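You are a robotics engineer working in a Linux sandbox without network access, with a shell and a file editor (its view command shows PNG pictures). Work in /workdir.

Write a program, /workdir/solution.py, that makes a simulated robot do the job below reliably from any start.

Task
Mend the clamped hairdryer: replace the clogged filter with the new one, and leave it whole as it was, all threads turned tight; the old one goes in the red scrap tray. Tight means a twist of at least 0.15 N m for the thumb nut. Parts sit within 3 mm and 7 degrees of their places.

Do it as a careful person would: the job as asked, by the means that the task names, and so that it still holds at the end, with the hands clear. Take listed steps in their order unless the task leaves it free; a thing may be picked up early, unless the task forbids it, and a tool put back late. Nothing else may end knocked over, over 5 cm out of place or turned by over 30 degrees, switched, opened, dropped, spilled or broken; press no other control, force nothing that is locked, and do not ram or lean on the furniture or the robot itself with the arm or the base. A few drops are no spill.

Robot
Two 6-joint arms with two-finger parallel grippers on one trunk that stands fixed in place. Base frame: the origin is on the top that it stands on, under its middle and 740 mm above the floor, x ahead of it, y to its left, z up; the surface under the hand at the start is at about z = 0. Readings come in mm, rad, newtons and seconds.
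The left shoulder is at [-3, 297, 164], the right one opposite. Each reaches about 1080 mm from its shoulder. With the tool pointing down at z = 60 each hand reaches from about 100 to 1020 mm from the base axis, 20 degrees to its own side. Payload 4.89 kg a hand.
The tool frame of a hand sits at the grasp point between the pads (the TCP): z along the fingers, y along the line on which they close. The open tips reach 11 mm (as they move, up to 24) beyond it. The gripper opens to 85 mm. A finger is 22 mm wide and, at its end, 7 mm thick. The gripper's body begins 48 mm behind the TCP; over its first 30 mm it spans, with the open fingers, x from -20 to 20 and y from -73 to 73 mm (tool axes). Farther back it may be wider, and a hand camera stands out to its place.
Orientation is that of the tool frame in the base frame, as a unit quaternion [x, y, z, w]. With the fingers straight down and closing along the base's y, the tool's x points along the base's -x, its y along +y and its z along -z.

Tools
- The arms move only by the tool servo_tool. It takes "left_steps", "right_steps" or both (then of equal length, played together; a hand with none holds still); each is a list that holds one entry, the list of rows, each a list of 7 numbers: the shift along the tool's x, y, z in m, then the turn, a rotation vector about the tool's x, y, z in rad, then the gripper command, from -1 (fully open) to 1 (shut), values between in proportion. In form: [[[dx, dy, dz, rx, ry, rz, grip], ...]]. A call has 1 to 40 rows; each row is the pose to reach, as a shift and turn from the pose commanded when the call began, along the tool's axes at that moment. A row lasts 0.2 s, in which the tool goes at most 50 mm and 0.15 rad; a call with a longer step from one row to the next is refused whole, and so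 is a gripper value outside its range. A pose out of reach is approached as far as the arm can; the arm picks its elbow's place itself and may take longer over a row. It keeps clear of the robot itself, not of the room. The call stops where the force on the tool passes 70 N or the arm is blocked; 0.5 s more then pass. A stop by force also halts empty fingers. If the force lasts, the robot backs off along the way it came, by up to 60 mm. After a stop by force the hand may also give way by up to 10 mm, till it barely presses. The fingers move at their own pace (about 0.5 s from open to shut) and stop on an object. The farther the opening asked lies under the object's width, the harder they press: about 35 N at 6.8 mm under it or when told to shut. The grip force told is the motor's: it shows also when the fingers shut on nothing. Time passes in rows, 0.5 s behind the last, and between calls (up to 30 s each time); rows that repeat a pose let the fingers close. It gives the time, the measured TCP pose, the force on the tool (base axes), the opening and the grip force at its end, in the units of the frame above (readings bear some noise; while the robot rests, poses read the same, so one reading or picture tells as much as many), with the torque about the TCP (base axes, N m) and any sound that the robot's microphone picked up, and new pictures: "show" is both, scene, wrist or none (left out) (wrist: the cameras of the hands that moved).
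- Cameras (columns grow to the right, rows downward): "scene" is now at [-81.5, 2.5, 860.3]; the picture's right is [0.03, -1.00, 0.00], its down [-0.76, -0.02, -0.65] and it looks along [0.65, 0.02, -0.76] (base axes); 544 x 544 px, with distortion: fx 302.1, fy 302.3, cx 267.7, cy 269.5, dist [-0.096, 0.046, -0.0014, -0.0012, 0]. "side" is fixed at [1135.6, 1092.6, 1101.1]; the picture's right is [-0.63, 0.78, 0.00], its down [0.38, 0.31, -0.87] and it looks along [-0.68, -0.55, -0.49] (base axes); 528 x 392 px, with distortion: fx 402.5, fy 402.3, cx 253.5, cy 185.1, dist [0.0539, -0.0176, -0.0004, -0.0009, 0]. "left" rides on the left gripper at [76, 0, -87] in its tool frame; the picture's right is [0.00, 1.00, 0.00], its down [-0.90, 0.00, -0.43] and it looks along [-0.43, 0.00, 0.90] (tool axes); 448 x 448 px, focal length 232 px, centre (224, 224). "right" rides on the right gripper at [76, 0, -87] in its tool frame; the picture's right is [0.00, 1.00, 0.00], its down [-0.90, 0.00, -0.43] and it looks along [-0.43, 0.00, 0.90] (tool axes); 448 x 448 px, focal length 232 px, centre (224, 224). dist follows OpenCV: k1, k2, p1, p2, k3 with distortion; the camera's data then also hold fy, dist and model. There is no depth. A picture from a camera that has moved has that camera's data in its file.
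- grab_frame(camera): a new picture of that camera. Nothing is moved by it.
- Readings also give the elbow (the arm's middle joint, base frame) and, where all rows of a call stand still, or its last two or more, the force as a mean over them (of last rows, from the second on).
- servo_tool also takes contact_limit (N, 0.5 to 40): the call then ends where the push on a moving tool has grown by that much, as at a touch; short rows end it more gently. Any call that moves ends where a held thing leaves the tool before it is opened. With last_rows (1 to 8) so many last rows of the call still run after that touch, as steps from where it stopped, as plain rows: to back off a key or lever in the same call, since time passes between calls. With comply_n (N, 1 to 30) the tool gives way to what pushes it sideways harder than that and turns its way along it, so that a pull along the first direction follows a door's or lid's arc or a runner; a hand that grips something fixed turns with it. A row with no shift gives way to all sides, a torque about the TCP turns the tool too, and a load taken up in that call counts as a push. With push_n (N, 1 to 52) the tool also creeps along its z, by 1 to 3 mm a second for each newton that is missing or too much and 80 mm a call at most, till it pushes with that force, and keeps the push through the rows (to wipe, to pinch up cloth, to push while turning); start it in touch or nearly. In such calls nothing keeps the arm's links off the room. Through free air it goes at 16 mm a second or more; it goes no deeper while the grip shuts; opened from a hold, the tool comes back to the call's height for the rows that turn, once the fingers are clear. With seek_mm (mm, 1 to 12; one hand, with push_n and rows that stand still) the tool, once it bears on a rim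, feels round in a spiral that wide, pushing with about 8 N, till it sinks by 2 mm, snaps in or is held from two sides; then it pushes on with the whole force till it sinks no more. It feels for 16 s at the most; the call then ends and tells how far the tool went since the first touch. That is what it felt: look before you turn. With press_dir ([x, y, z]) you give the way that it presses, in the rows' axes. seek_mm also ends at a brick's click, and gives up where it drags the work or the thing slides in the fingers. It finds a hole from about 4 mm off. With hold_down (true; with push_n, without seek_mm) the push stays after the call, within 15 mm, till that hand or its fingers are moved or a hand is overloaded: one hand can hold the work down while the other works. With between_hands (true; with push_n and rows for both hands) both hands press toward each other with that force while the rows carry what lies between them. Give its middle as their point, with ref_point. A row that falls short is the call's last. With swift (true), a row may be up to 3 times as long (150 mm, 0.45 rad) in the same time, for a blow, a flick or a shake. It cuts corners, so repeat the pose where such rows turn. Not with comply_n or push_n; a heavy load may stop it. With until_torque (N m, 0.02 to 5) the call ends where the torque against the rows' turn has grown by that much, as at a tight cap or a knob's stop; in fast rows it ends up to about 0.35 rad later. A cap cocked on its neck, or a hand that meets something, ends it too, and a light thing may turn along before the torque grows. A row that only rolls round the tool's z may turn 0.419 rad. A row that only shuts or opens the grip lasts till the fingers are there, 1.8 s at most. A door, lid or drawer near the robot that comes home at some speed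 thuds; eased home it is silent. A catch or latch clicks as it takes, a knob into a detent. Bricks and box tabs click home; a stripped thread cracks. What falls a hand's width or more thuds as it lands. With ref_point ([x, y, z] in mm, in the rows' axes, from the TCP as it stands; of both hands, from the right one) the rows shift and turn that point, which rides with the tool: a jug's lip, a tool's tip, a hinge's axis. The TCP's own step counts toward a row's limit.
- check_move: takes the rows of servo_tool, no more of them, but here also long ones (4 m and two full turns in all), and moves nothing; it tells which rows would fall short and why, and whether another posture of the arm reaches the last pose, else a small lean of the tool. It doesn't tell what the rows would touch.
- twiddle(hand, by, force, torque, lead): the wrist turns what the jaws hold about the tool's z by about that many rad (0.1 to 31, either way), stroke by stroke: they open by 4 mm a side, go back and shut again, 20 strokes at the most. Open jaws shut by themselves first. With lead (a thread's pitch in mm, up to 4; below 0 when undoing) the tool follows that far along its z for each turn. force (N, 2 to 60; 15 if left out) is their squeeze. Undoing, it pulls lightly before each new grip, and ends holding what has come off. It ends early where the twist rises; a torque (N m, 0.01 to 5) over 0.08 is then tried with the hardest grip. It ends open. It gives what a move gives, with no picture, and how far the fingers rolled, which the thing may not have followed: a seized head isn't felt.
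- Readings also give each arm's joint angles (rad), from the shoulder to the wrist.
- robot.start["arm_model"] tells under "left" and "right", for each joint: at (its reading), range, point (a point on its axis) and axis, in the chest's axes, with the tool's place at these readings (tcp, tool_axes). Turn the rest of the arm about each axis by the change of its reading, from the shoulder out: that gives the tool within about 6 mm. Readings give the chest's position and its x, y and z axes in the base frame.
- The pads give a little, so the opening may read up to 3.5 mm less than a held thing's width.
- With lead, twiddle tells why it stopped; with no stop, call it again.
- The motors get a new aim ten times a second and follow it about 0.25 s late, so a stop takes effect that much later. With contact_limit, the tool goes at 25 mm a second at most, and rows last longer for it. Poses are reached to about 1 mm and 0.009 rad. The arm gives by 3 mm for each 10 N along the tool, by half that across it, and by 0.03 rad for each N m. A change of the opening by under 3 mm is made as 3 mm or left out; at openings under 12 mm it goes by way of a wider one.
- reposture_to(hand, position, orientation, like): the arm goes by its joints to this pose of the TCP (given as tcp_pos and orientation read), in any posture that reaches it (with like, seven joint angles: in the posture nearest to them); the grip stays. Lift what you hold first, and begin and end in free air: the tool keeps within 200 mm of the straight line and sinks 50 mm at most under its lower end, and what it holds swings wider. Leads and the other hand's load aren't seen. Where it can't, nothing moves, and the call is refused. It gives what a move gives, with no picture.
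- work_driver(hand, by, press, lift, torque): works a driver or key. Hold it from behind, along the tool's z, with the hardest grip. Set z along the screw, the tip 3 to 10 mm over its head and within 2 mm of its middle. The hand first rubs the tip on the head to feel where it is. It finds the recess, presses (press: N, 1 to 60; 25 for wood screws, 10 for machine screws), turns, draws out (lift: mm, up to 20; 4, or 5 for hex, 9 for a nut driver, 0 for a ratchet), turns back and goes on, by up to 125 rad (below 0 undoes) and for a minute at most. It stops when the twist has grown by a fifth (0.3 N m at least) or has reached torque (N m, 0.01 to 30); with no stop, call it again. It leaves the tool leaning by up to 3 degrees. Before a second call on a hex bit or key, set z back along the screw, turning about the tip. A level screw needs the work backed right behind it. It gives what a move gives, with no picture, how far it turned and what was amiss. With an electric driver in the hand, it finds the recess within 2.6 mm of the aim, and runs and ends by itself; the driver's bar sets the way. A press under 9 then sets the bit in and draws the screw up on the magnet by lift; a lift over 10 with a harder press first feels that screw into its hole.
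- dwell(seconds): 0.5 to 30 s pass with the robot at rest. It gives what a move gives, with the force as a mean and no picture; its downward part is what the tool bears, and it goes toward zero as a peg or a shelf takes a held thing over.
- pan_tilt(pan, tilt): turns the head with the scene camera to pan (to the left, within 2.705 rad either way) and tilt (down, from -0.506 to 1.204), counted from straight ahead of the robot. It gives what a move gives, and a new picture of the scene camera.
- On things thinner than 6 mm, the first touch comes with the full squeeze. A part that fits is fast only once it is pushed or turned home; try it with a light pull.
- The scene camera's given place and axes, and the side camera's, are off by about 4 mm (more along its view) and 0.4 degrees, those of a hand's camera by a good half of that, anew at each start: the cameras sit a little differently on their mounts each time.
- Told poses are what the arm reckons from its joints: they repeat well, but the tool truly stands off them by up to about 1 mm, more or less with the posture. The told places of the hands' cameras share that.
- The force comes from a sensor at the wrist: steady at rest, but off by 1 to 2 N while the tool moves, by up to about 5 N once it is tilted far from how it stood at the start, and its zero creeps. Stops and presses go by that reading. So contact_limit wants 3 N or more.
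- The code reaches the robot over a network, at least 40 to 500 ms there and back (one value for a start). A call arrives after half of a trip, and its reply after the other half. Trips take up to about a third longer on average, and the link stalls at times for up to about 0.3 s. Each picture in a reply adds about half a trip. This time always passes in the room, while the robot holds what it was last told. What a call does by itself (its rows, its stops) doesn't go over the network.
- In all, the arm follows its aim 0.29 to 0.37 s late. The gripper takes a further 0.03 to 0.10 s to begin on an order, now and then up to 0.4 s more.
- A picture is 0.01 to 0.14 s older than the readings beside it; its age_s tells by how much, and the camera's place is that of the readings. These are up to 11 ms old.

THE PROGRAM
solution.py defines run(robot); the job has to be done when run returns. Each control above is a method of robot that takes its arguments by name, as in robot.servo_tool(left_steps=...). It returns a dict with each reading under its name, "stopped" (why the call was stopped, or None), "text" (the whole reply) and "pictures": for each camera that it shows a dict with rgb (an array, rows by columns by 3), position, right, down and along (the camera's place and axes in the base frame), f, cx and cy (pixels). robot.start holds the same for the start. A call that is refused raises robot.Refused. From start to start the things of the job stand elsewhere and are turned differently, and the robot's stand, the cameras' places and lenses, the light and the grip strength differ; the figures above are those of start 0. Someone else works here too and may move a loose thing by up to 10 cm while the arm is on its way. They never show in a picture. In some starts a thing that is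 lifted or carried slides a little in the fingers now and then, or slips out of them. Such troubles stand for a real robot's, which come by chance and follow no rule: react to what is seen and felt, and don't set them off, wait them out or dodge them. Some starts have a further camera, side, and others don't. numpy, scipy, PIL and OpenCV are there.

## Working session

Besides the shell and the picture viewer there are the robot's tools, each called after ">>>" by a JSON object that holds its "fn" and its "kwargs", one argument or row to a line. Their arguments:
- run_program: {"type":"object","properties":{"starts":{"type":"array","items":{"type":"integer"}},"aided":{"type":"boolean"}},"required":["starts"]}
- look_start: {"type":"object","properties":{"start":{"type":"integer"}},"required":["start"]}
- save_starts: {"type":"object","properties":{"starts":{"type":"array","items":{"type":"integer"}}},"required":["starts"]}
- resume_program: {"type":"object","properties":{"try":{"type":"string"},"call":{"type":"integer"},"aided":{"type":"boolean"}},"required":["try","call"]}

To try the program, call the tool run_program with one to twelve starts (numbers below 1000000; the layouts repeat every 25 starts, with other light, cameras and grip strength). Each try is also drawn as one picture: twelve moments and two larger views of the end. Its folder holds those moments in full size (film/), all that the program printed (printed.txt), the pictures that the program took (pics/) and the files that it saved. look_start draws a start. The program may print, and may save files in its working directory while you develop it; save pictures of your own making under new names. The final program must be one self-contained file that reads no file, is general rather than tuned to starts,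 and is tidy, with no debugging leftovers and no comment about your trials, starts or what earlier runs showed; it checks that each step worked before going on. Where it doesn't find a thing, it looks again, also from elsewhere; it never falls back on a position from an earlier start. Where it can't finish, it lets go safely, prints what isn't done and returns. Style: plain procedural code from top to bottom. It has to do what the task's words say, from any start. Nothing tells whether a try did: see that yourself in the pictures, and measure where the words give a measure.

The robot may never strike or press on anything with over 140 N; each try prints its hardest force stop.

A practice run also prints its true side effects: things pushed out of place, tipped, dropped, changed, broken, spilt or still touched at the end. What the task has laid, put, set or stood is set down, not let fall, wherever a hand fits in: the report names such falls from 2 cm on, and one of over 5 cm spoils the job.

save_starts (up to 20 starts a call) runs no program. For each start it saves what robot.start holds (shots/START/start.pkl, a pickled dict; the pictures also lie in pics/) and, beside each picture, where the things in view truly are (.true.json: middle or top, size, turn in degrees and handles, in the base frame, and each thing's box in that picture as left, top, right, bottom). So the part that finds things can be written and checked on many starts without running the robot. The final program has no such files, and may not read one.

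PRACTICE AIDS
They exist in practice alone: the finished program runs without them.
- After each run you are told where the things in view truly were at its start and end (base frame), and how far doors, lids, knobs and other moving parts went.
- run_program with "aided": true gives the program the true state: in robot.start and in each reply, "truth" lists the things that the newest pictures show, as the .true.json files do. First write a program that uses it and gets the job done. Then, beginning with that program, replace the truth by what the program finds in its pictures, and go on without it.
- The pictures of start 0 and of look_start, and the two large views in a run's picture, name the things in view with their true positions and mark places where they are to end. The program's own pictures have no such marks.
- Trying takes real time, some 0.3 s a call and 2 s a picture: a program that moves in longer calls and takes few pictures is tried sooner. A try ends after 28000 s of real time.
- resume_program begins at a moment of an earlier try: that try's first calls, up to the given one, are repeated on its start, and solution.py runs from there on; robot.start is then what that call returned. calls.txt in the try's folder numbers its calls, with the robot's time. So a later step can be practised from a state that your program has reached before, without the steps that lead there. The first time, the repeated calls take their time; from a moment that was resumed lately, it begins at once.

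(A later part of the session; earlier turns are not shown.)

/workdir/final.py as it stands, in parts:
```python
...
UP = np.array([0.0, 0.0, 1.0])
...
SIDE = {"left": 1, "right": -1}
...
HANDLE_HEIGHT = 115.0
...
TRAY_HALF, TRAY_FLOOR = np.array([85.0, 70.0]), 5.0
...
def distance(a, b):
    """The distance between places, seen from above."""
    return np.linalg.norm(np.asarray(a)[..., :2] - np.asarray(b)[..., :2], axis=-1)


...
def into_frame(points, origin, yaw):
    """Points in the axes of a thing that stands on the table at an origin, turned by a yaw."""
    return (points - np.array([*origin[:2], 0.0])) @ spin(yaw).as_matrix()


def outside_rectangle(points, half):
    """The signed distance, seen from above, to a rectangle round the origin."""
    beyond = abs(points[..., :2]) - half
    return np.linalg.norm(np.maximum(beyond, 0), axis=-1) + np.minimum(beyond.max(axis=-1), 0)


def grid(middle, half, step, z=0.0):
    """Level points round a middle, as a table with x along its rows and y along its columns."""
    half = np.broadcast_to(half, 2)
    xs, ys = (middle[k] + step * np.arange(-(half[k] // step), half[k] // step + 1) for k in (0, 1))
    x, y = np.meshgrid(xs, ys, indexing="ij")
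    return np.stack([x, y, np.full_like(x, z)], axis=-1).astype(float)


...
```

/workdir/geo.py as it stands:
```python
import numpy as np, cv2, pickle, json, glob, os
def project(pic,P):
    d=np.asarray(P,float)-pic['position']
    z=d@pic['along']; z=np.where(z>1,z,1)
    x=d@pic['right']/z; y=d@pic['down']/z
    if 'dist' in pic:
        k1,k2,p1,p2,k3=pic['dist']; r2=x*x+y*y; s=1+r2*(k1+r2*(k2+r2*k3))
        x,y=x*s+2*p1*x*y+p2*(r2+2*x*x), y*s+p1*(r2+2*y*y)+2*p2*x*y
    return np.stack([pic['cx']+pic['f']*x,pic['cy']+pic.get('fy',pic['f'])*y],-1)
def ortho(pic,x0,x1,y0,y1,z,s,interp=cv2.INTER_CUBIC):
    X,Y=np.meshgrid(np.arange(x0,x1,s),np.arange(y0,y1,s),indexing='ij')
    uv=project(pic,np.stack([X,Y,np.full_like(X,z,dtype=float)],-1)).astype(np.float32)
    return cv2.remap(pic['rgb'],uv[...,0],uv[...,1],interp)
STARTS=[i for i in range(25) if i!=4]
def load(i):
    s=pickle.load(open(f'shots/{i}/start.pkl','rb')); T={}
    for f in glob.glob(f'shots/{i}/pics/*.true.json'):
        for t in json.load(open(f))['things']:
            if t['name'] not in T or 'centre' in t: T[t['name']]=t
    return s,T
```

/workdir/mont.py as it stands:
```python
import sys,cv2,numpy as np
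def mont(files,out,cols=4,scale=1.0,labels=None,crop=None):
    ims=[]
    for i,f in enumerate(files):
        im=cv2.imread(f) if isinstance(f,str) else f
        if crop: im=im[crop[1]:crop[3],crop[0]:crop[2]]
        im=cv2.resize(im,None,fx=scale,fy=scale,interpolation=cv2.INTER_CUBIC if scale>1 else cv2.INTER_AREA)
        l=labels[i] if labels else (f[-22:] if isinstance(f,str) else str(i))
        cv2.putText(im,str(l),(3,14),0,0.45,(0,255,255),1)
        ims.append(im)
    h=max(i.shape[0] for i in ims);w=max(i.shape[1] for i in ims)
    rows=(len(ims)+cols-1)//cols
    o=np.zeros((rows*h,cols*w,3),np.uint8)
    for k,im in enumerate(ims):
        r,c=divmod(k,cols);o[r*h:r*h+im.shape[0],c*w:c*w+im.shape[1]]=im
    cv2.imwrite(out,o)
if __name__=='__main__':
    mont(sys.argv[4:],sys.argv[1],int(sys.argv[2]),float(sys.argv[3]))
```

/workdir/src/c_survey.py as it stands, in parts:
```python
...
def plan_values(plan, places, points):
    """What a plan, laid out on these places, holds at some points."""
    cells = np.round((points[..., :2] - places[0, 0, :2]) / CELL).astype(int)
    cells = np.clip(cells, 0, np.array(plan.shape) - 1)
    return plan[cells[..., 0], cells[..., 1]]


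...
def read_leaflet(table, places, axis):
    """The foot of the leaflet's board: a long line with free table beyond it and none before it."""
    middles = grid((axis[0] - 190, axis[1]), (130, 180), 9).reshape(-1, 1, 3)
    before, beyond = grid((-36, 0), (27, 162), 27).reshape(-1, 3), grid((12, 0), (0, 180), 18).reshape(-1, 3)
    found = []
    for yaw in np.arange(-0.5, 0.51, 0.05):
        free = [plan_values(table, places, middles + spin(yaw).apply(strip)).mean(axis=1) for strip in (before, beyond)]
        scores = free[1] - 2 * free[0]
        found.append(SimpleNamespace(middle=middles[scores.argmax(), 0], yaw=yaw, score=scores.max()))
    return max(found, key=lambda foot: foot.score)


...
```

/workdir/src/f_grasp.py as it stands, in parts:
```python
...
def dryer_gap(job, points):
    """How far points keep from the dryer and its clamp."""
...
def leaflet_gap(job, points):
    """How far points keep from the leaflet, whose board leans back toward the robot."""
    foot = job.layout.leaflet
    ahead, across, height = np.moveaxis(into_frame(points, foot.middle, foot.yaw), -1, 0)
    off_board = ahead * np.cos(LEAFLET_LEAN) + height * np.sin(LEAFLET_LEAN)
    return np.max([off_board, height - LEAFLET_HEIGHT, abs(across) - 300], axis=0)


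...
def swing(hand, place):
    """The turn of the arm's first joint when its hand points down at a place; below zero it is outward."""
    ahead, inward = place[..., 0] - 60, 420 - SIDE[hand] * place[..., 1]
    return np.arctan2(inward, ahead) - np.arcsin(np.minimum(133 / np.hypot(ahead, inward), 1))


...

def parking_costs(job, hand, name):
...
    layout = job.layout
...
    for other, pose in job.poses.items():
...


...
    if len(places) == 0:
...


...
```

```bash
    """The free places on a hand's side of the table, and how awkward each is to reach."""
    layout = job.layout
    places = layout.places[layout.room > 45]
    places = places[(SIDE[hand] * (places[:, 1] - job.axis[1]) > 0) & (distance(places, job.axis) > 140)
                    & (gap(job, name, places + 60 * UP) > 59) & (leaflet_gap(job, places) > 80)
                    & (places[:, 0] > layout.leaflet.middle[0]) & (places[:, 0] < 800)]
    for tray in job.trays.values():
        places = places[outside_rectangle(into_frame(places, tray.middle, tray.yaw), TRAY_HALF) > 55]
    for other, pose in job.poses.items():
        places = places if other == name else places[distance(places, pose.middle) > 95]
    cramped = np.maximum(0, 80 - plan_values(layout.room, layout.places, places))
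    brink = np.maximum(0, 130 - plan_values(layout.inland, layout.places, places))
    return places, distance(places, job.axis) + 3 * (cramped + brink) + 1500 * np.maximum(0, -0.15 - swing(hand, places))


def parking_place(job, hand, name):
    places, costs = parking_costs(job, hand, name)
    if len(places) == 0:
        raise Trouble(f"there is no free place for the {name}")
    return places[costs.argmin()]


def roomier_hand(job):
    """The hand on whose side three parts are set aside more easily."""
    def awkwardness(hand):
        places, costs = parking_costs(job, hand, NUT)
        for _ in range(2):
            if len(places):
                apart = distance(places, places[costs.argmin()]) > 95
                places, costs = places[apart], costs[apart]
        return costs.min(initial=np.inf)

    return min(SIDE, key=awkwardness)
EOF
cat > src/g_steps.py <<'EOF'


# ---------------------------------------------------------------- taking and putting

def held_pose(job, view=None):
    """Where the held part is: as it was taken or, given a view, as that shows it."""
    place, turn = tool_pose(job, job.hand)
    name = job.held.name
    pose = make_pose(place + turn.apply(job.held.middle), turn * job.held.turn)
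    if view is None:
        return pose
    squeeze = job.state[job.hand + "_width"] / (2 * PARTS[name].radius) if name in FOAM else 1.0
    scale = turn.as_matrix() @ np.diag([1, squeeze, 1]) @ turn.as_matrix().T
    points, tangents = outline(name, pose, view.eye)
    edges = points @ scale, tangents @ scale
    shifts = np.stack(np.meshgrid(np.arange(-10, 10.1), [-1, 0, 1], np.arange(-4, 12.1)), axis=-1).reshape(-1, 3)
    middle, score = best_place(view, edges, pose.middle + turn.apply(shifts))
    level, level_score = centre_edges(view, edges, pose.middle, 2.4)
    if level_score > score - 0.08:
        middle, score = level, level_score
    return make_pose(middle, pose.turn, score)


def check_hold(job):
    """Make sure that the part is still between the fingers, and note where it fell if not."""
    name = job.held.name
    if name in FOAM:
        view = look(job, job.hand)
        pose = held_pose(job, view)
        holds = pose.score > 0.3 and looks_like(view, name, pose)
    else:
        holds = job.state[job.hand + "_width"] > PARTS[name].shut + 3
    if not holds:
        job.poses[name], job.held = held_pose(job), None
        raise Mishap("it slipped out of the fingers")


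def rest_on_floor(name, pose):
    """A pose that is all but flat on the table, a tray or the dryer's plate, laid exactly so."""
    floors = np.array([0, TRAY_FLOOR, PLATE_TOP]) + PARTS[name].height / 2
    height = floors[abs(floors - pose.middle[2]).argmin()]
    if tilt(pose.turn) < 0.1 and abs(height - pose.middle[2]) < 2.5:
        return make_pose([*pose.middle[:2], height], UPRIGHT, pose.score)
    return pose


def reach_for(job, hand, name, pose):
    """Put the open fingers round a part, looking on the way that it still lies there."""
    if not on_dryer(job, pose):
        note_trays(job, pose.views[-1], pose.middle)
    grasps = plan_grasps(job, hand, name, rest_on_floor(name, pose))
    if not grasps:
        raise Trouble(f"the hand has no room to take the {name} where it lies")
    grasp = grasps[min(7 * job.refusals, len(grasps) - 1)]
    yaw, lean, ahead = grasp.yaw, grasp.lean, attitude(grasp.yaw, grasp.lean).apply(UP)
    job.openings[hand] = grasp.opening
    job.refusals += 1
    if not on_dryer(job, pose):
        travel(job, hand, grasp.place - 110 * ahead, yaw, lean)
        move(job, hand, grasp.place - 110 * ahead, yaw, lean, step=25)
    else:
        travel(job, hand, grasp.place - 45 * ahead, yaw, lean)
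    move(job, hand, grasp.place - 45 * ahead, yaw, lean, step=15)

    view = look(job, hand)
    nearer = refine([view], name, pose, shifts=(0.8, 0.8, 0), lean=0)
    if nearer.score < 0.3 or distance(nearer.middle, pose.middle) > 3:
        job.refusals -= 1
        raise Mishap("it is no longer where it was seen")
    if move(job, hand, grasp.place, yaw, lean, step=4, touch=5):
        if np.linalg.norm(tool_pose(job, hand)[0] - grasp.place) > 2.5:
            raise Mishap("the fingers met something on the way")
        move(job, hand, tool_pose(job, hand)[0] - ahead, yaw, lean)
    else:
        settle(job, hand, grasp.place, yaw, lean)
    job.refusals = 0


def note_held(job, hand, name, pose):
    place, turn = tool_pose(job, hand)
    middle = turn.apply(pose.middle - place, inverse=True) * (1, 0, 1)
    job.held = SimpleNamespace(name=name, middle=middle, turn=turn.inv() * pose.turn)


def pick(job, hand, name, pose):
    """Take a part and lift it clear."""
    reach_for(job, hand, name, pose)
    if refine([look(job, hand)], name, pose, shifts=(0.8, 0.8, 0), lean=0).score < 0.25:
        raise Mishap("it is no longer where it was seen")
    if name in FOAM:
        set_fingers(job, hand, PARTS[name].shut, rows=16)
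        command(job, "dwell", seconds=1.5)
    else:
        set_fingers(job, hand, PARTS[name].shut)
    pose = rest_on_floor(name, pose)
    note_held(job, hand, name, make_pose(pose.middle) if on_stud(job, pose) else pose)
    rise(job, hand)
    check_hold(job)


def release(job):
    """Open the fingers where they are and draw the hand away."""
    name, hand = job.held.name, job.hand
    job.poses[name], job.held = held_pose(job), None
    set_fingers(job, hand, 2 * PARTS[name].radius + 12, rows=4)
    place, turn = tool_pose(job, hand)
    move(job, hand, place - 30 * turn.apply(UP), *tool_angles(job, hand), step=8)
    rise(job, hand)


def set_down(job, place):
    """Stand the held part on the table or in a tray, as nearly upright as the hand can lean."""
    name, hand = job.held.name, job.hand
    lean, _ = righting_lean(name, job.held.turn.apply(UP))
    turn = attitude(0, lean)
    aim = place + rest_height(name, turn * job.held.turn) * UP - turn.apply(job.held.middle)
    travel(job, hand, aim, 0, lean)
    move(job, hand, aim + 20 * UP, 0, lean, step=25)
    check_hold(job)
    move(job, hand, aim - 3 * UP, 0, lean, step=1.5, touch=3)
    release(job)


def let_go(job):
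    """Leave the working hand empty and clear of the work."""
    for _ in range(2):
        try:
            if job.held:
                check_hold(job)
                rise(job, job.hand)
                set_down(job, parking_place(job, job.hand, job.held.name))
            elif job.hand:
                rise(job, job.hand)
            return
        except Mishap as mishap:
            print(f"While letting go: {mishap}.")


def put_on_stud(job):
    """Thread the held part onto the stud and lower it as far as it goes."""
    name, hand = job.held.name, job.hand
    part = PARTS[name]
    travel(job, hand, job.axis + (55, 0))
    view = look(job, hand)
    stud, score = centre_edges(view, circle(STUD_RADIUS), np.array([*job.axis, STUD_TOP]), 3.2)
    pose = held_pose(job, view)
    if pose.score < 0.3:
        raise Mishap("it does not sit straight between the fingers")
    offset = pose.middle - tool_pose(job, hand)[0]
    middle = np.array([*stud[:2], STUD_TOP + part.height / 2]) if score > 0.3 else np.array([*job.axis, STUD_TOP + part.height / 2])
    over = middle + 4 * UP - offset
    seated = np.array([*over[:2], part.seat + part.height / 2 - offset[2]])
    travel(job, hand, over)
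    move(job, hand, over, step=8)
    settle(job, hand, over)
    move(job, hand, seated - 2 * UP, step=1.5, touch=3)
    if tool_pose(job, hand)[0][2] > seated[2] + 3:
        servo(job, hand, [[0, 0, 0, 0, 0, 0, grip_value(job.openings[hand])]] * 5,
              push_n=3 if name in FOAM else 6, seek_mm=5)
    if tool_pose(job, hand)[0][2] > seated[2] + (7.3 if name == NUT else 5):
        raise Mishap("its hole did not find the stud")


def is_square(job):
    """Whether the held part stands upright in a hand whose fingers point down."""
    return job.held.turn.apply(UP)[2] < -0.99


# ---------------------------------------------------------------- the thumb nut

def turn_nut(job, hand, way):
    """Turn the nut on (way 1) or off (way -1) for a while; tell why the turning ended."""
    job.held = None
    stopped = command(job, "twiddle", hand=hand, by=31 * way, force=20, lead=1.0 * way, torque=0.3 if way > 0 else 0.6)
    width = job.state[hand + "_width"]
    if width < 2 * PARTS[NUT].radius + 2 and width > PARTS[NUT].shut + 3:
        job.openings[hand] = PARTS[NUT].shut
        note_held(job, hand, NUT, make_pose(tool_pose(job, hand)[0] - PARTS[NUT].reach * UP))
    else:
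        job.openings[hand] = 2 * PARTS[NUT].radius + 14
    return stopped or ""


def resists(job, hand):
    """Try the nut with a firm grip and a slow turn: does it bear a twist of 0.22 N m?"""
    set_fingers(job, hand, PARTS[NUT].shut)
    grip = grip_value(job.openings[hand])
    stopped = servo(job, hand, [[0, 0, 0, 0, 0, 0.012 * k, grip] for k in range(1, 41)], until_torque=0.22)
    set_fingers(job, hand, 2 * PARTS[NUT].radius + 14)
    return bool(stopped)


# ---------------------------------------------------------------- the steps
# Each looks for its part, returns True if it is where it belongs, and otherwise brings it nearer to that.

def set_aside(job, name):
    pose = find(job, name, job.main)
    if not on_dryer(job, pose):
        grasps = plan_grasps(job, job.hand, name, rest_on_floor(name, pose))
        if tilt(pose.turn) < 0.1 and grasps and grasps[0].lean == 0:
            return True
    if name == NUT and on_stud(job, pose):
        reach_for(job, job.main, NUT, pose)
        turn_nut(job, job.main, -1)
        if not job.held:
            return False
    else:
        pick(job, job.main if on_dryer(job, pose) else hand_for(job, pose.middle), name, pose)
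    set_down(job, parking_place(job, job.hand, name))
    return False


def scrap(job, name):
    pose = find(job, name, "left")
    if not on_dryer(job, pose):
        note_trays(job, pose.views[0], pose.middle)
        tray = job.trays["scrap"]
        if outside_rectangle(into_frame(pose.middle, tray.middle, tray.yaw), TRAY_HALF) < -24 and pose.middle[2] < 22:
            return True
    hand = "left" if on_dryer(job, pose) else hand_for(job, pose.middle)
    pick(job, hand, name, pose)
    if hand == "left":
        travel(job, hand, job.trays["scrap"].middle + (40, 0, 0))
        note_trays(job, look(job, hand), job.trays["scrap"].middle)
        set_down(job, job.trays["scrap"].middle + TRAY_FLOOR * UP)
    elif is_square(job):
        # The right arm cannot reach down into the scrap tray, so it hands the filter over by way of the stud.
        put_on_stud(job)
        release(job)
    else:
        set_down(job, parking_place(job, hand, name))
    return False


def fit(job, name):
    pose = find(job, name, job.hand)
    if at_home(job, name, pose):
        return True
    pick(job, job.hand if on_dryer(job, pose) else hand_for(job, pose.middle), name, pose)
    if is_square(job):
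        put_on_stud(job)
        release(job)
    else:
        set_down(job, parking_place(job, job.hand, name))
    return False


def screw_on(job, name):
    pose = find(job, name, job.hand)
    hand = job.hand if on_dryer(job, pose) else hand_for(job, pose.middle)
    if on_stud(job, pose):
        reach_for(job, hand, name, pose)
        if job.nut_stopped and at_home(job, name, pose):
            job.nut_stopped = resists(job, hand)
            return job.nut_stopped
        if job.nut_stopped:
            turn_nut(job, hand, -1)
            job.nut_stopped = False
            if job.held:
                raise Mishap("it jammed before it was home")
            return False
    else:
        pick(job, hand, name, pose)
        if not is_square(job):
            set_down(job, parking_place(job, hand, name))
            return False
        put_on_stud(job)
        job.poses[name] = held_pose(job)
    job.nut_stopped = "twist" in turn_nut(job, hand, 1)
    return False


def persist(job, step, name):
    """Repeat a step until it finds its work done."""
    job.refusals = 0
    for _ in range(20):
        try:
            if step(job, name):
                return
        except Mishap as mishap:
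            print(f"The {name}: {mishap}. Trying again.")
            let_go(job)
    raise Trouble(f"the {name} would not go where it belongs")


STEPS = (
    ("undo the thumb nut", set_aside, NUT),
    ("take off the intake cover", set_aside, COVER),
    ("take off the lint screen", set_aside, SCREEN),
    ("put the clogged filter in the scrap tray", scrap, OLD),
    ("fit the new filter", fit, NEW),
    ("refit the lint screen", fit, SCREEN),
    ("refit the intake cover", fit, COVER),
    ("screw the thumb nut tight", screw_on, NUT),
)


def run(robot):
    job = SimpleNamespace(
        robot=robot, state=robot.start, hand=None, held=None, nut_stopped=False, refusals=0, poses={}, greys={},
        mounts={hand: np.zeros(6) for hand in SIDE}, openings={hand: 85.0 for hand in SIDE})
    to_do = list(STEPS)
    try:
        survey(job)
        for hand in SIDE:
            calibrate(job, hand)
            travel(job, hand, job.axis + (40, SIDE[hand] * 170), height=300)
            kind = "scrap" if hand == "left" else "spares"
            job.trays[kind] = read_tray(look(job, hand), kind, job.trays[kind].middle, 111) or job.trays[kind]
        job.poses.update({name: home_pose(job, name) for name in (NUT, COVER, SCREEN, OLD)})
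        job.main = roomier_hand(job)
        while to_do:
            persist(job, *to_do[0][1:])
            to_do.pop(0)
    except (Mishap, Trouble, robot.Refused) as trouble:
        print(f"Stopped: {trouble}.")
    try:
        let_go(job)
        if job.hand:
            rest(job, job.hand)
    except (Mishap, Trouble, robot.Refused) as trouble:
        print(f"The hands could not be drawn clear: {trouble}.")
    print("Not done: " + "; ".join(step[0] for step in to_do) + "." if to_do else "The hairdryer is mended.")
EOF
cat > dev.py <<'EOF'


# ======== development hooks
import pickle as _pk, time as _tm, traceback as _tb
np.set_printoptions(precision=1, suppress=True, linewidth=200)
_D = SimpleNamespace(pics=[], f=None, truth=None, job=None)
def _log(*a):
    if _D.f is None: _D.f = open('dev.txt', 'w')
    print('%6.1f' % (_D.job.state['time'] if _D.job else 0), *a, file=_D.f, flush=True)
def _tru(name):
    for t in _D.truth or []:
        if t['name'] == name: return t
def _err(name, pose):
    t = _tru(name)
    s = '%s tilt %.1f sc %.2f' % (pose.middle, np.degrees(tilt(pose.turn)), pose.score)
    return s + (' ERR %s ttilt %s' % (pose.middle - t['centre'], t['tilt']) if t and 'centre' in t else '')
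def look(job, hand):
    r = job.robot.grab_frame(camera=hand); _D.truth = r.get('truth'); _D.job = job
    p = r['pictures'][hand]
    _D.pics.append(dict(cam=hand, pic=p, mount=job.mounts[hand], grey=job.greys.get(hand), truth=_D.truth, t=job.state['time'],
                        tcp=job.state[hand + '_tcp_pos'], ori=job.state[hand + '_orientation'], w=job.state[hand + '_width'], held=job.held and job.held.name))
    return make_view(p, job.mounts[hand], job.greys.get(hand))
def _wrap(name, after):
    f = globals()[name]
    def g(*a, **k):
        r = f(*a, **k); after(r, *a, **k); return r
    globals()[name] = g
def _cmd(r, job, control, **k):
    _D.job = job; job.calls = getattr(job, 'calls', 0) + 1
    if r or control == 'twiddle' or 'seek_mm' in k or 'until_torque' in k:
        h = k.get('hand') or ('left' if 'left_steps' in k else 'right'); s = job.state
        _log('   ', control, h, np.array(s[h + '_tcp_pos']), 'F', s[h + '_wrist_force'], 'T', s[h + '_torque'], 'w', s[h + '_width'], s[h + '_grip_force'], 'seek' * ('seek_mm' in k), (r or '')[:90])
_wrap('command', _cmd)
_wrap('find', lambda r, job, name, hand: _log('find', name, 'pic', len(_D.pics) - 1, _err(name, r)))
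_wrap('confirm', lambda r, job, name, views, pose: r is None and _log('  reject', name, 'pic', len(_D.pics) - 1, _err(name, pose)))
_wrap('held_pose', lambda r, job, view=None: view is not None and _log('  held', job.held.name, 'pic', len(_D.pics) - 1, 'slide', r.middle - held_pose(job).middle, 'w', job.state[job.hand + '_width'], job.state[job.hand + '_grip_force'], _err(job.held.name, r)))
_wrap('centre_edges', lambda r, view, edges, guess, half: half == 3.2 and _log('  stud', r[0], 'off', r[0] - guess, '%.2f' % r[1]))
_wrap('calibrate', lambda r, job, hand: _log('cal', hand, job.mounts[hand][:3], np.degrees(job.mounts[hand][3:]), job.axis, 'handle %.0f' % np.degrees(job.handle), (_tru('clamped hairdryer') or {}).get('yaw'), (_tru(NUT) or {}).get('centre')))
_wrap('read_tray', lambda r, view, kind, guess, half: _log('  tray', kind, r and (r.middle[:2], round(np.degrees(r.yaw))), [(t.get('centre'), t['yaw']) for t in _D.truth or [] if kind in t['name']]))
_wrap('plan_grasps', lambda r, job, hand, name, pose: _log('  grasps', hand, len(r), r and 'yaw %.2f lean %.2f open %.0f z %.1f cost %.1f' % (r[0].yaw, r[0].lean, r[0].opening, r[0].place[2], r[0].cost)))
_wrap('refine', lambda r, views, name, pose, shifts=None, lean=1: lean == 0 and _log('  recheck', name, 'pic', len(_D.pics) - 1, r.middle - pose.middle, '%.2f' % r.score))
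_wrap('parking_place', lambda r, job, hand, name: _log('  park', hand, r, 'swing %.2f' % swing(hand, r)))
_print = print
def print(*a, **k):
    if 'file' not in k and _D.job: _log('PRINT', *a)
    _print(*a, **k)
_run = run
def run(robot):
    t0 = _tm.time()
    try: _run(robot)
    except Exception: _print(_tb.format_exc()[-900:])
    _print('pics', len(_D.pics), 'real %.0f' % (_tm.time() - t0), 'sim %.0f' % _D.job.state['time'])
    _pk.dump(_D.pics, open('pics.pkl', 'wb'))
EOF
cat > mk.sh <<'EOF'
#!/bin/sh
cat src/a_head.py src/b_vision.py src/c_survey.py src/d_motion.py src/e_find.py src/f_grasp.py src/g_steps.py > final.py
cat final.py "$@" > solution.py
python -m pyflakes final.py 2>/dev/null; python -c "import solution"; wc -l final.py
EOF
chmod +x mk.sh; ./mk.sh dev.py
cat > t5.py <<'EOF'
from final import *
from geo import load,STARTS
from mont import mont
ims=[]
for i in STARTS:
    s,T=load(i); v=make_view(s['pictures']['scene']); L=read_layout(v)
    if L is None: print(i,'NONE'); continue
    g=lambda n: np.array(T[n].get('centre',T[n].get('top')))
    ty=lambda n: np.radians(T[n]['yaw']+90)
    job=SimpleNamespace(layout=L,axis=g('thumb nut')[:2],handle=np.radians(T['clamped hairdryer']['yaw']),poses={NEW:make_pose(g('new filter'))},
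        trays={'scrap':SimpleNamespace(middle=g('red scrap tray'),yaw=ty('red scrap tray')),'spares':SimpleNamespace(middle=g('spares tray'),yaw=ty('spares tray'))})
    h=roomier_hand(job); o=colours(v,L.places).astype(np.uint8); sw=[]
    px=lambda p:(int((p[1]-L.places[0,0,1])/3),int((p[0]-L.places[0,0,0])/3))
    for n in (NUT,COVER,SCREEN):
        p=parking_place(job,h,n); job.poses[n]=make_pose(p); cv2.circle(o,px(p),int(PARTS[n].radius/3),(0,255,0),2); sw.append(float(swing(h,p)))
    f=L.leaflet; cv2.line(o,px(f.middle+spin(f.yaw).apply([0,300,0])),px(f.middle-spin(f.yaw).apply([0,300,0])),(255,255,0),2)
    lf=into_frame(g('dryer leaflet'),f.middle,f.yaw)
    print(i,h[0],'%.2f'%min(sw),'%.2f'%s[h+'_joint angles'][0],int(distance(L.axis,job.axis)),lf[:2].astype(int),int(np.degrees(f.yaw)+90-T['dryer leaflet']['yaw']),end=' ; ')
    ims.append(o[::-1,::-1,::-1].copy())
mont(ims,'v/a.png',4,0.66,labels=STARTS)
EOF
python t5.py
```

```text
1152 final.pyTraceback (most recent call last):
  File "/workdir/t5.py", line 11, in <module>
    trays={'scrap':SimpleNamespace(middle=g('red scrap tray'),yaw=ty('red scrap tray')),'spares':SimpleNamespace(middle=g('spares tray'),yaw=ty('spares tray'))})
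                                                                                                                        ~^^^^^^^^^^^^^^^
  File "/workdir/t5.py", line 8, in <lambda>
    g=lambda n: np.array(T[n].get('centre',T[n].get('top')))
                         ~^^^
KeyError: 'spares tray'
```

```bash
cd /workdir && sed -i "s/    g=lambda n:/    T.setdefault('spares tray',T['new filter'])\n    g=lambda n:/" t5.py && python t5.py
```

```text
0 r -0.29 0.24 30 [-104   34] -1 ; 1 l 0.42 0.39 28 [-98 -63] 0 ; Traceback (most recent call last):
  File "/workdir/t5.py", line 18, in <module>
    lf=into_frame(g('dryer leaflet'),f.middle,f.yaw)
                  ~^^^^^^^^^^^^^^^^^
  File "/workdir/t5.py", line 9, in <lambda>
    g=lambda n: np.array(T[n].get('centre',T[n].get('top')))
                         ~^^^
KeyError: 'dryer leaflet'
```

```bash
cd /workdir && sed -i "s/    g=lambda n:/    T.setdefault('dryer leaflet',T['new filter'])\n    g=lambda n:/" t5.py && python t5.py
```

```text
0 r -0.29 0.24 30 [-104   34] -1 ; 1 l 0.42 0.39 28 [-98 -63] 0 ; 2 l 0.12 0.13 30 [ 200 -363] 173 ; 3 r -0.05 0.30 31 [ 122 -385] 197 ; 5 r 0.16 0.14 25 [-100  -80] -2 ; 6 r 0.04 -0.02 32 [ 209 -174] -58 ; 7 r -0.10 0.04 26 [ 228 -170] -13 ; 8 l 0.29 0.26 21 [ 225 -177] -85 ; 9 r -0.19 0.13 31 [-104  -65] -1 ; 10 l 0.20 0.43 35 [-95  54] -1 ; 11 l -0.15 0.45 24 [ 173 -278] -66 ; 12 r -0.10 0.27 28 [-112   22] 1 ; 13 l -0.15 0.37 43 [ 160 -172] 104 ; 14 r 0.06 -0.09 23 [-103   66] -1 ; 15 r -0.24 -0.09 19 [-112   61] -1 ; 16 r 0.43 0.01 12 [-102  -78] -1 ; 17 l 0.20 0.48 24 [-123  133] -2 ; 18 r -0.14 0.35 27 [-101  -32] -2 ; 19 r 0.03 0.01 19 [192 -59] -73 ; 20 r -0.15 0.23 18 [-117   -5] -3 ; 21 r -0.16 0.28 44 [-101  -50] -4 ; 22 l -0.15 0.34 22 [-105  -14] -3 ; 23 r -0.17 0.28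 32 [ 148 -443] 173 ; 24 r 0.29 0.21 34 [ 189 -270] 247 ; 
```

View /workdir/v/a.png

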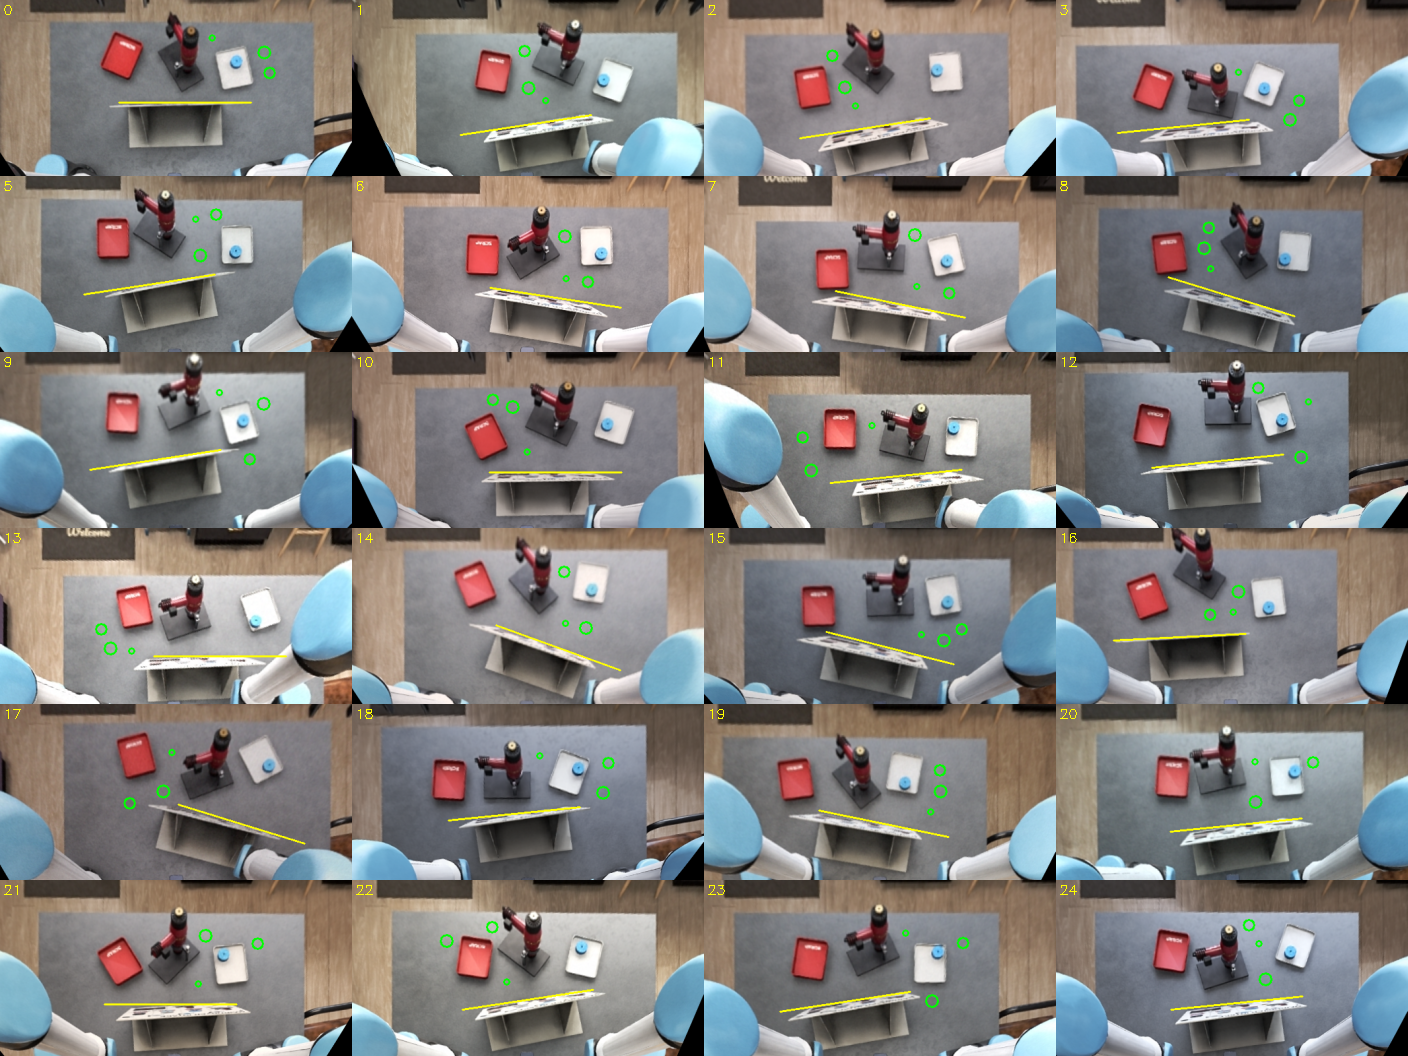

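```bash
cd /workdir && python - <<'EOF'
s=open('src/f_grasp.py').read()
old=s[s.index('def parking_costs('):s.index('def parking_place(')]
new='''def parking_costs(job, hand, name):
    """The free places on a hand's side of the table, and how awkward each is to reach."""
    layout = job.layout
    places = layout.places[layout.room > 45]
    places = places[(SIDE[hand] * (places[:, 1] - job.axis[1]) > 0) & (places[:, 0] > layout.leaflet.middle[0] + 30)
                    & (dryer_gap(job, places + HANDLE_HEIGHT * UP) > 100) & (leaflet_gap(job, places) > 90)]
    for tray in job.trays.values():
        places = places[outside_rectangle(into_frame(places, tray.middle, tray.yaw), TRAY_HALF) > 55]
    for other, pose in job.poses.items():
        places = places if other == name else places[distance(places, pose.middle) > 95]
    cramped = np.maximum(0, 90 - plan_values(layout.room, layout.places, places))
    brink = np.maximum(0, 130 - plan_values(layout.inland, layout.places, places))
    outward = np.maximum(0, -0.2 - swing(hand, places))
    return places, 0.4 * distance(places, job.axis) + 3 * (cramped + brink) + 1000 * outward


'''
s=s.replace(old,new).replace('abs(across) - 300','abs(across) - 320')
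open('src/f_grasp.py','w').write(s)
s=open('src/c_survey.py').read()
s=s.replace('grid((-36, 0), (27, 162), 27)','grid((-36, 0), (27, 216), 27)')
open('src/c_survey.py','w').write(s)
EOF
./mk.sh dev.py; python t5.py | tr ';' '\n' | awk '{printf "%s %s %s | ", $1,$2,$3}'
```

```text
1152 final.py
0 l -0.29 | 1 l -0.08 | 2 r -0.25 | 3 r -0.21 | 5 r -0.27 | 6 l -0.23 | 7 l -0.26 | 8 r -0.32 | 9 l -0.28 | 10 l -0.13 | 11 l -0.16 | 12 r -0.20 | 13 l -0.19 | 14 r -0.22 | 15 r -0.31 | 16 r -0.07 | 17 l -0.05 | 18 r -0.18 | 19 r -0.08 | 20 r -0.23 | 21 r -0.31 | 22 r -0.32 | 23 r -0.26 | 24 r -0.35 |    | 
```

>>> {"fn": "run_program", "kwargs": {
  "starts": [1,2],
  "aided": true
}}

```text
start 1: the program ran to its end; ended at 16 s after 9 calls; force stops 0; side effects: none; picture: runs/013_start1/film.png
truly, at the start (base frame, mm): clamped hairdryer middle [584.0, -142.0, 95.0], turned 65.0 degrees; new filter middle [505.0, -346.0, 12.0], turned -20.0 degrees; lint screen middle [580.0, -179.0, 172.0], turned 65.0 degrees; intake cover middle [580.0, -179.0, 167.0], turned 65.0 degrees; thumb nut middle [580.0, -179.0, 189.0], turned 65.0 degrees; red scrap tray top [545.0, 151.0, 5.0], turned 79.0 degrees; spares tray middle [508.0, -390.0, 6.0], turned 70.0 degrees; red scrap tray middle [545.0, 151.0, 11.0], turned 79.0 degrees; dryer leaflet middle [226.0, -67.0, 133.0], turned 99.0 degrees
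truly, at the end (base frame, mm): clamped hairdryer middle [584.0, -142.0, 95.0], turned 65.0 degrees; new filter middle [505.0, -346.0, 12.0], turned -20.0 degrees; lint screen middle [580.0, -179.0, 172.0], turned 65.0 degrees; intake cover middle [580.0, -179.0, 167.0], turned 65.0 degrees; thumb nut middle [580.0, -179.0, 189.0], turned 65.0 degrees; red scrap tray top [545.0, 151.0, 5.0], turned 79.0 degrees; spares tray middle [508.0, -390.0, 6.0], turned 70.0 degrees; red scrap tray middle [545.0, 151.0, 11.0], turned 79.0 degrees
Stopped: the left hand was stopped: stopped in row 2 (left hand): the arm was blocked (upper arm on something outside); the commanded pose is now the measured one.
Not done: undo the thumb nut; take off the intake cover; take off the lint screen; put the clogged filter in the scrap tray; fit the new filter; refit the lint screen; refit the intake cover; screw the thumb nut tight.
pics 3 real 14 sim 16

start 2: the program ran to its end; ended at 1162 s after 663 calls; force stops 0; side effects: none; picture: runs/013_start2/film.png
truly, at the start (base frame, mm): clamped hairdryer middle [565.0, 48.0, 95.0], turned 50.0 degrees; new filter middle [551.0, -260.0, 12.0], turned -75.0 degrees; lint screen middle [551.0, 13.0, 172.0], turned 50.0 degrees; intake cover middle [551.0, 13.0, 167.0], turned 50.0 degrees; thumb nut middle [551.0, 13.0, 189.0], turned 50.0 degrees; red scrap tray top [478.0, 299.0, 5.0], turned 99.0 degrees; spares tray middle [547.0, -301.0, 6.0], turned 94.0 degrees; red scrap tray middle [478.0, 299.0, 11.0], turned 99.0 degrees
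truly, at the end (base frame, mm): clamped hairdryer middle [564.0, 47.0, 95.0], turned 50.0 degrees; new filter middle [551.0, -260.0, 12.0], turned -75.0 degrees; lint screen middle [374.0, -363.0, 5.0], turned 45.0 degrees; intake cover middle [593.0, -135.0, 15.0], turned 54.0 degrees; thumb nut middle [442.0, -129.0, 7.0], turned 45.0 degrees; clogged filter middle [551.0, 13.0, 160.0], turned 50.0 degrees; red scrap tray top [478.0, 299.0, 5.0], turned 99.0 degrees; spares tray middle [547.0, -301.0, 6.0], turned 94.0 degrees; red scrap tray middle [478.0, 299.0, 11.0], turned 99.0 degrees
truly, parts that move: pink aftercare box lid flap turns from 90 (shut) to 0 (open) degrees: 0 at the start, 0 to 0 on the way, 0 at the end; pink aftercare box lid turns from 90 (shut) to 0 (open) degrees: 0 at the start, 0 to 0 on the way, 0 at the end; pink aftercare box back wall turns from 90 (shut) to 0 (open) degrees: -0 at the start, -0 to -0 on the way, -0 at the end
Stopped: the lint screen would not go where it belongs.
Not done: take off the lint screen; put the clogged filter in the scrap tray; fit the new filter; refit the lint screen; refit the intake cover; screw the thumb nut tight.
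pics 141 real 1316 sim 1162
```

```bash
cd /workdir && cat runs/013_start1/dev.txt; cut -c1-190 runs/013_start2/dev.txt | head -60; tail -4 runs/013_start1/calls.txt | cut -c1-200
```

```text
  12.0     servo_tool left [ 640.1 -215.3  240.7] F [0.8, 0.5, -1.0] T [-0.06, 0.12, 0.0] w 85.0 0.2  stopped in row 2 (left hand): the arm was blocked (upper arm on something outside); the co
  12.0 PRINT Stopped: the left hand was stopped: stopped in row 2 (left hand): the arm was blocked (upper arm on something outside); the commanded pose is now the measured one.
  15.9 PRINT Not done: undo the thumb nut; take off the intake cover; take off the lint screen; put the clogged filter in the scrap tray; fit the new filter; refit the lint screen; refit the intake cover; screw the thumb nut tight.
  17.6 cal left [3.2 0.7 3.6] [ 0.2 -0.2  0. ] [551.2  13.6] handle 51 50.0 [551.0, 13.0, 189.0]
  20.3   tray scrap (array([480.3, 296. ]), 9) [(None, 99.0), ([478.0, 299.0, 11.0], 99.0)]
  39.3 cal right [-1.7  2.9 -1. ] [0.4 0.2 0.2] [550.7  13.6] handle 52 50.0 [551.0, 13.0, 189.0]
  42.1   tray spares (array([ 544.8, -298.2]), 4) [([547.0, -301.0, 6.0], 94.0)]
  46.2   reject thumb nut pic 15 [545.6  14.  197. ] tilt 0.0 sc 0.75 ERR [-5.4  1.   8. ] ttilt 0
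  46.2 find thumb nut pic 15 [550.9  14.1 187.9] tilt 1.5 sc 0.82 ERR [-0.1  1.1 -1.1] ttilt 0
  46.2   grasps right 1 yaw 0.00 lean 0.00 open 41 z 206.9 cost 0.0
  48.5   recheck thumb nut pic 16 [ 0.2 -0.3  0. ] 0.77
 122.6     twiddle right [550.5  13.4 209.2] F [0.2, -0.2, 0.2] T [0.08, 0.03, 0.0] w 40.0 0.0  
 131.2 find thumb nut pic 18 [550.9  13.7 190.7] tilt 3.0 sc 0.87 ERR [-0.1  0.7 -0.3] ttilt 0
 131.2   grasps right 1 yaw 0.00 lean 0.00 open 41 z 209.7 cost 0.0
 133.7   recheck thumb nut pic 19 [-0.1  0.1  0. ] 0.91
 207.8     twiddle right [551.   13.  211.6] F [0.1, -0.2, 0.0] T [0.05, 0.02, 0.03] w 38.7 0.0  
 216.4 find thumb nut pic 21 [550.8  13.4 193.4] tilt 2.4 sc 0.87 ERR [-0.2  0.4 -0.6] ttilt 0
 216.4   grasps right 1 yaw 0.00 lean 0.00 open 41 z 212.4 cost 0.0
 218.9   recheck thumb nut pic 22 [-0.3  0.1  0. ] 0.93
 262.6     twiddle right [550.4  13.2 218.6] F [0.1, -0.3, -0.4] T [0.06, 0.03, 0.0] w 25.5 26.2  it has come off its thread and is still held
 262.6   park right [ 441. -129.    0.] swing 0.37
 276.3     servo_tool right [ 441.3 -129.2   26. ] F [0.3, -0.3, 1.0] T [0.07, 0.04, 0.01] w 25.5 24.8  stopped in row 16 (right hand): the force on the tool changed by as much as was asked;
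 286.8   reject thumb nut pic 24 [ 308.2 -114.4   17.3] tilt 90.0 sc 0.44 ERR [-133.8   14.6   10.3] ttilt 0
 286.8   reject thumb nut pic 24 [ 308.2 -113.4   17.3] tilt 90.0 sc 0.43 ERR [-133.8   15.6   10.3] ttilt 0
 286.8   reject thumb nut pic 24 [ 312.1 -109.5   17.3] tilt 90.0 sc 0.41 ERR [-129.9   19.5   10.3] ttilt 0
 286.8   reject thumb nut pic 24 [ 311.2 -130.1   15.4] tilt 21.8 sc 0.39 ERR [-130.8   -1.1    8.4] ttilt 0
 286.8   reject thumb nut pic 24 [ 310.2 -128.1   15.4] tilt 21.8 sc 0.38 ERR [-131.8    0.9    8.4] ttilt 0
 286.8   reject thumb nut pic 24 [ 313.1 -110.5   17.3] tilt 90.0 sc 0.35 ERR [-128.9   18.5   10.3] ttilt 0
 289.5   reject thumb nut pic 25 [592.3 -41.1  17.3] tilt 90.0 sc 0.43 ERR [150.3  87.9  10.3] ttilt 0
 291.8   reject thumb nut pic 26 [ 315.1 -144.8   17.3] tilt 90.0 sc 0.40 ERR [-126.9  -15.8   10.3] ttilt 0
 291.8   reject thumb nut pic 26 [ 315.1 -145.8   17.3] tilt 90.0 sc 0.39 ERR [-126.9  -16.8   10.3] ttilt 0
 291.8   reject thumb nut pic 26 [ 311.2 -130.1   15.4] tilt 21.8 sc 0.39 ERR [-130.8   -1.1    8.4] ttilt 0
 291.8   reject thumb nut pic 26 [ 310.2 -128.1   15.4] tilt 21.8 sc 0.38 ERR [-131.8    0.9    8.4] ttilt 0
 291.8   reject thumb nut pic 26 [ 307.2 -132.1   15.4] tilt 21.8 sc 0.33 ERR [-134.8   -3.1    8.4] ttilt 0
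 291.8   reject thumb nut pic 26 [ 308.2 -133.1   15.4] tilt 21.8 sc 0.32 ERR [-133.8   -4.1    8.4] ttilt 0
 293.5   reject thumb nut pic 27 [ 285.7 -134.    17.3] tilt 90.0 sc 0.39 ERR [-156.3   -5.    10.3] ttilt 0
 293.5   reject thumb nut pic 27 [ 287.5 -127.2   15.4] tilt 21.8 sc 0.29 ERR [-154.5    1.8    8.4] ttilt 0
 293.5   reject thumb nut pic 27 [ 287.5 -138.    15.4] tilt 21.8 sc 0.27 ERR [-154.5   -9.     8.4] ttilt 0
 299.9   reject thumb nut pic 29 [ 291.6 -122.6   17.3] tilt 90.0 sc 0.44 ERR [-150.4    6.4   10.3] ttilt 0
 299.9   reject thumb nut pic 29 [ 290.9 -122.9   17.3] tilt 90.0 sc 0.44 ERR [-151.1    6.1   10.3] ttilt 0
 299.9   reject thumb nut pic 29 [ 290.6 -122.6   17.3] tilt 90.0 sc 0.39 ERR [-151.4    6.4   10.3] ttilt 0
 299.9   reject thumb nut pic 29 [ 290.9 -122.9   17.3] tilt 90.0 sc 0.39 ERR [-151.1    6.1   10.3] ttilt 0
 299.9   reject thumb nut pic 29 [ 290.9 -122.9   17.3] tilt 90.0 sc 0.38 ERR [-151.1    6.1   10.3] ttilt 0
 299.9   reject thumb nut pic 29 [ 291.6 -122.6   17.3] tilt 90.0 sc 0.38 ERR [-150.4    6.4   10.3] ttilt 0
 301.5   reject thumb nut pic 30 [ 315.7 -109.5   17.3] tilt 90.0 sc 0.44 ERR [-126.3   19.5   10.3] ttilt 0
 301.5   reject thumb nut pic 30 [ 315.7 -108.5   17.3] tilt 90.0 sc 0.40 ERR [-126.3   20.5   10.3] ttilt 0
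 301.5   reject thumb nut pic 30 [ 315.7 -108.5   17.3] tilt 90.0 sc 0.38 ERR [-126.3   20.5   10.3] ttilt 0
 301.5   reject thumb nut pic 30 [ 312.9 -124.8   15.4] tilt 21.8 sc 0.38 ERR [-129.1    4.2    8.4] ttilt 0
 301.5   reject thumb nut pic 30 [ 309.  -126.8   15.4] tilt 21.8 sc 0.37 ERR [-133.     2.2    8.4] ttilt 0
 301.5   reject thumb nut pic 30 [ 311.7 -114.5   17.3] tilt 90.0 sc 0.36 ERR [-130.3   14.5   10.3] ttilt 0
 303.9   reject thumb nut pic 31 [ 535.6 -111.5   17.3] tilt 90.0 sc 0.38 ERR [93.6 17.5 10.3] ttilt 0
 303.9   reject thumb nut pic 31 [ 536.8 -118.7   17.3] tilt 90.0 sc 0.35 ERR [94.8 10.3 10.3] ttilt 0
 303.9   reject thumb nut pic 31 [ 535.6 -115.1   17.3] tilt 90.0 sc 0.32 ERR [93.6 13.9 10.3] ttilt 0
 303.9   reject thumb nut pic 31 [ 535.6 -121.1   17.3] tilt 90.0 sc 0.29 ERR [93.6  7.9 10.3] ttilt 0
 303.9   reject thumb nut pic 31 [ 530.8 -116.3   17.3] tilt 90.0 sc 0.19 ERR [88.8 12.7 10.3] ttilt 0
 303.9   reject thumb nut pic 31 [ 521.3 -115.4   15.4] tilt 21.8 sc 0.17 ERR [79.3 13.6  8.4] ttilt 0
 310.7   reject thumb nut pic 33 [ 434.7 -121.8   17.3] tilt 90.0 sc 0.41 ERR [-7.3  7.2 10.3] ttilt 0
 310.7 find thumb nut pic 33 [ 440.4 -128.3    5.2] tilt 6.6 sc 0.93 ERR [-1.6  0.7 -1.8] ttilt 0
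 310.7   grasps right 536 yaw 0.00 lean 0.00 open 41 z 27.2 cost 0.4
 310.7   tray spares (array([ 544.2, -299.2]), 3) [([547.0, -301.0, 6.0], 94.0)]
 310.7   grasps right 536 yaw 0.00 lean 0.00 open 41 z 27.2 cost 0.4
 317.9   recheck thumb nut pic 34 [ 2.5 -0.3  0. ] 0.91
 323.9   recheck thumb nut pic 35 [ 3.  -0.5  0. ] 0.86
6 10.5 s servo_tool
7 10.6 s grab_frame
8 12.0 s servo_tool
9 15.9 s servo_tool
```

```bash
cd /workdir && ls runs/013_start1/film; python mont.py v/a.png 2 1.0 $(ls runs/013_start1/film/* | tail -2)
```

```text
00_0s.png
01_0s.png
02_7s.png
03_7s.png
04_7s.png
05_7s.png
06_16s.png
07_16s.png
08_16s.png
09_16s.png
10_16s.png
11_16s.png
```

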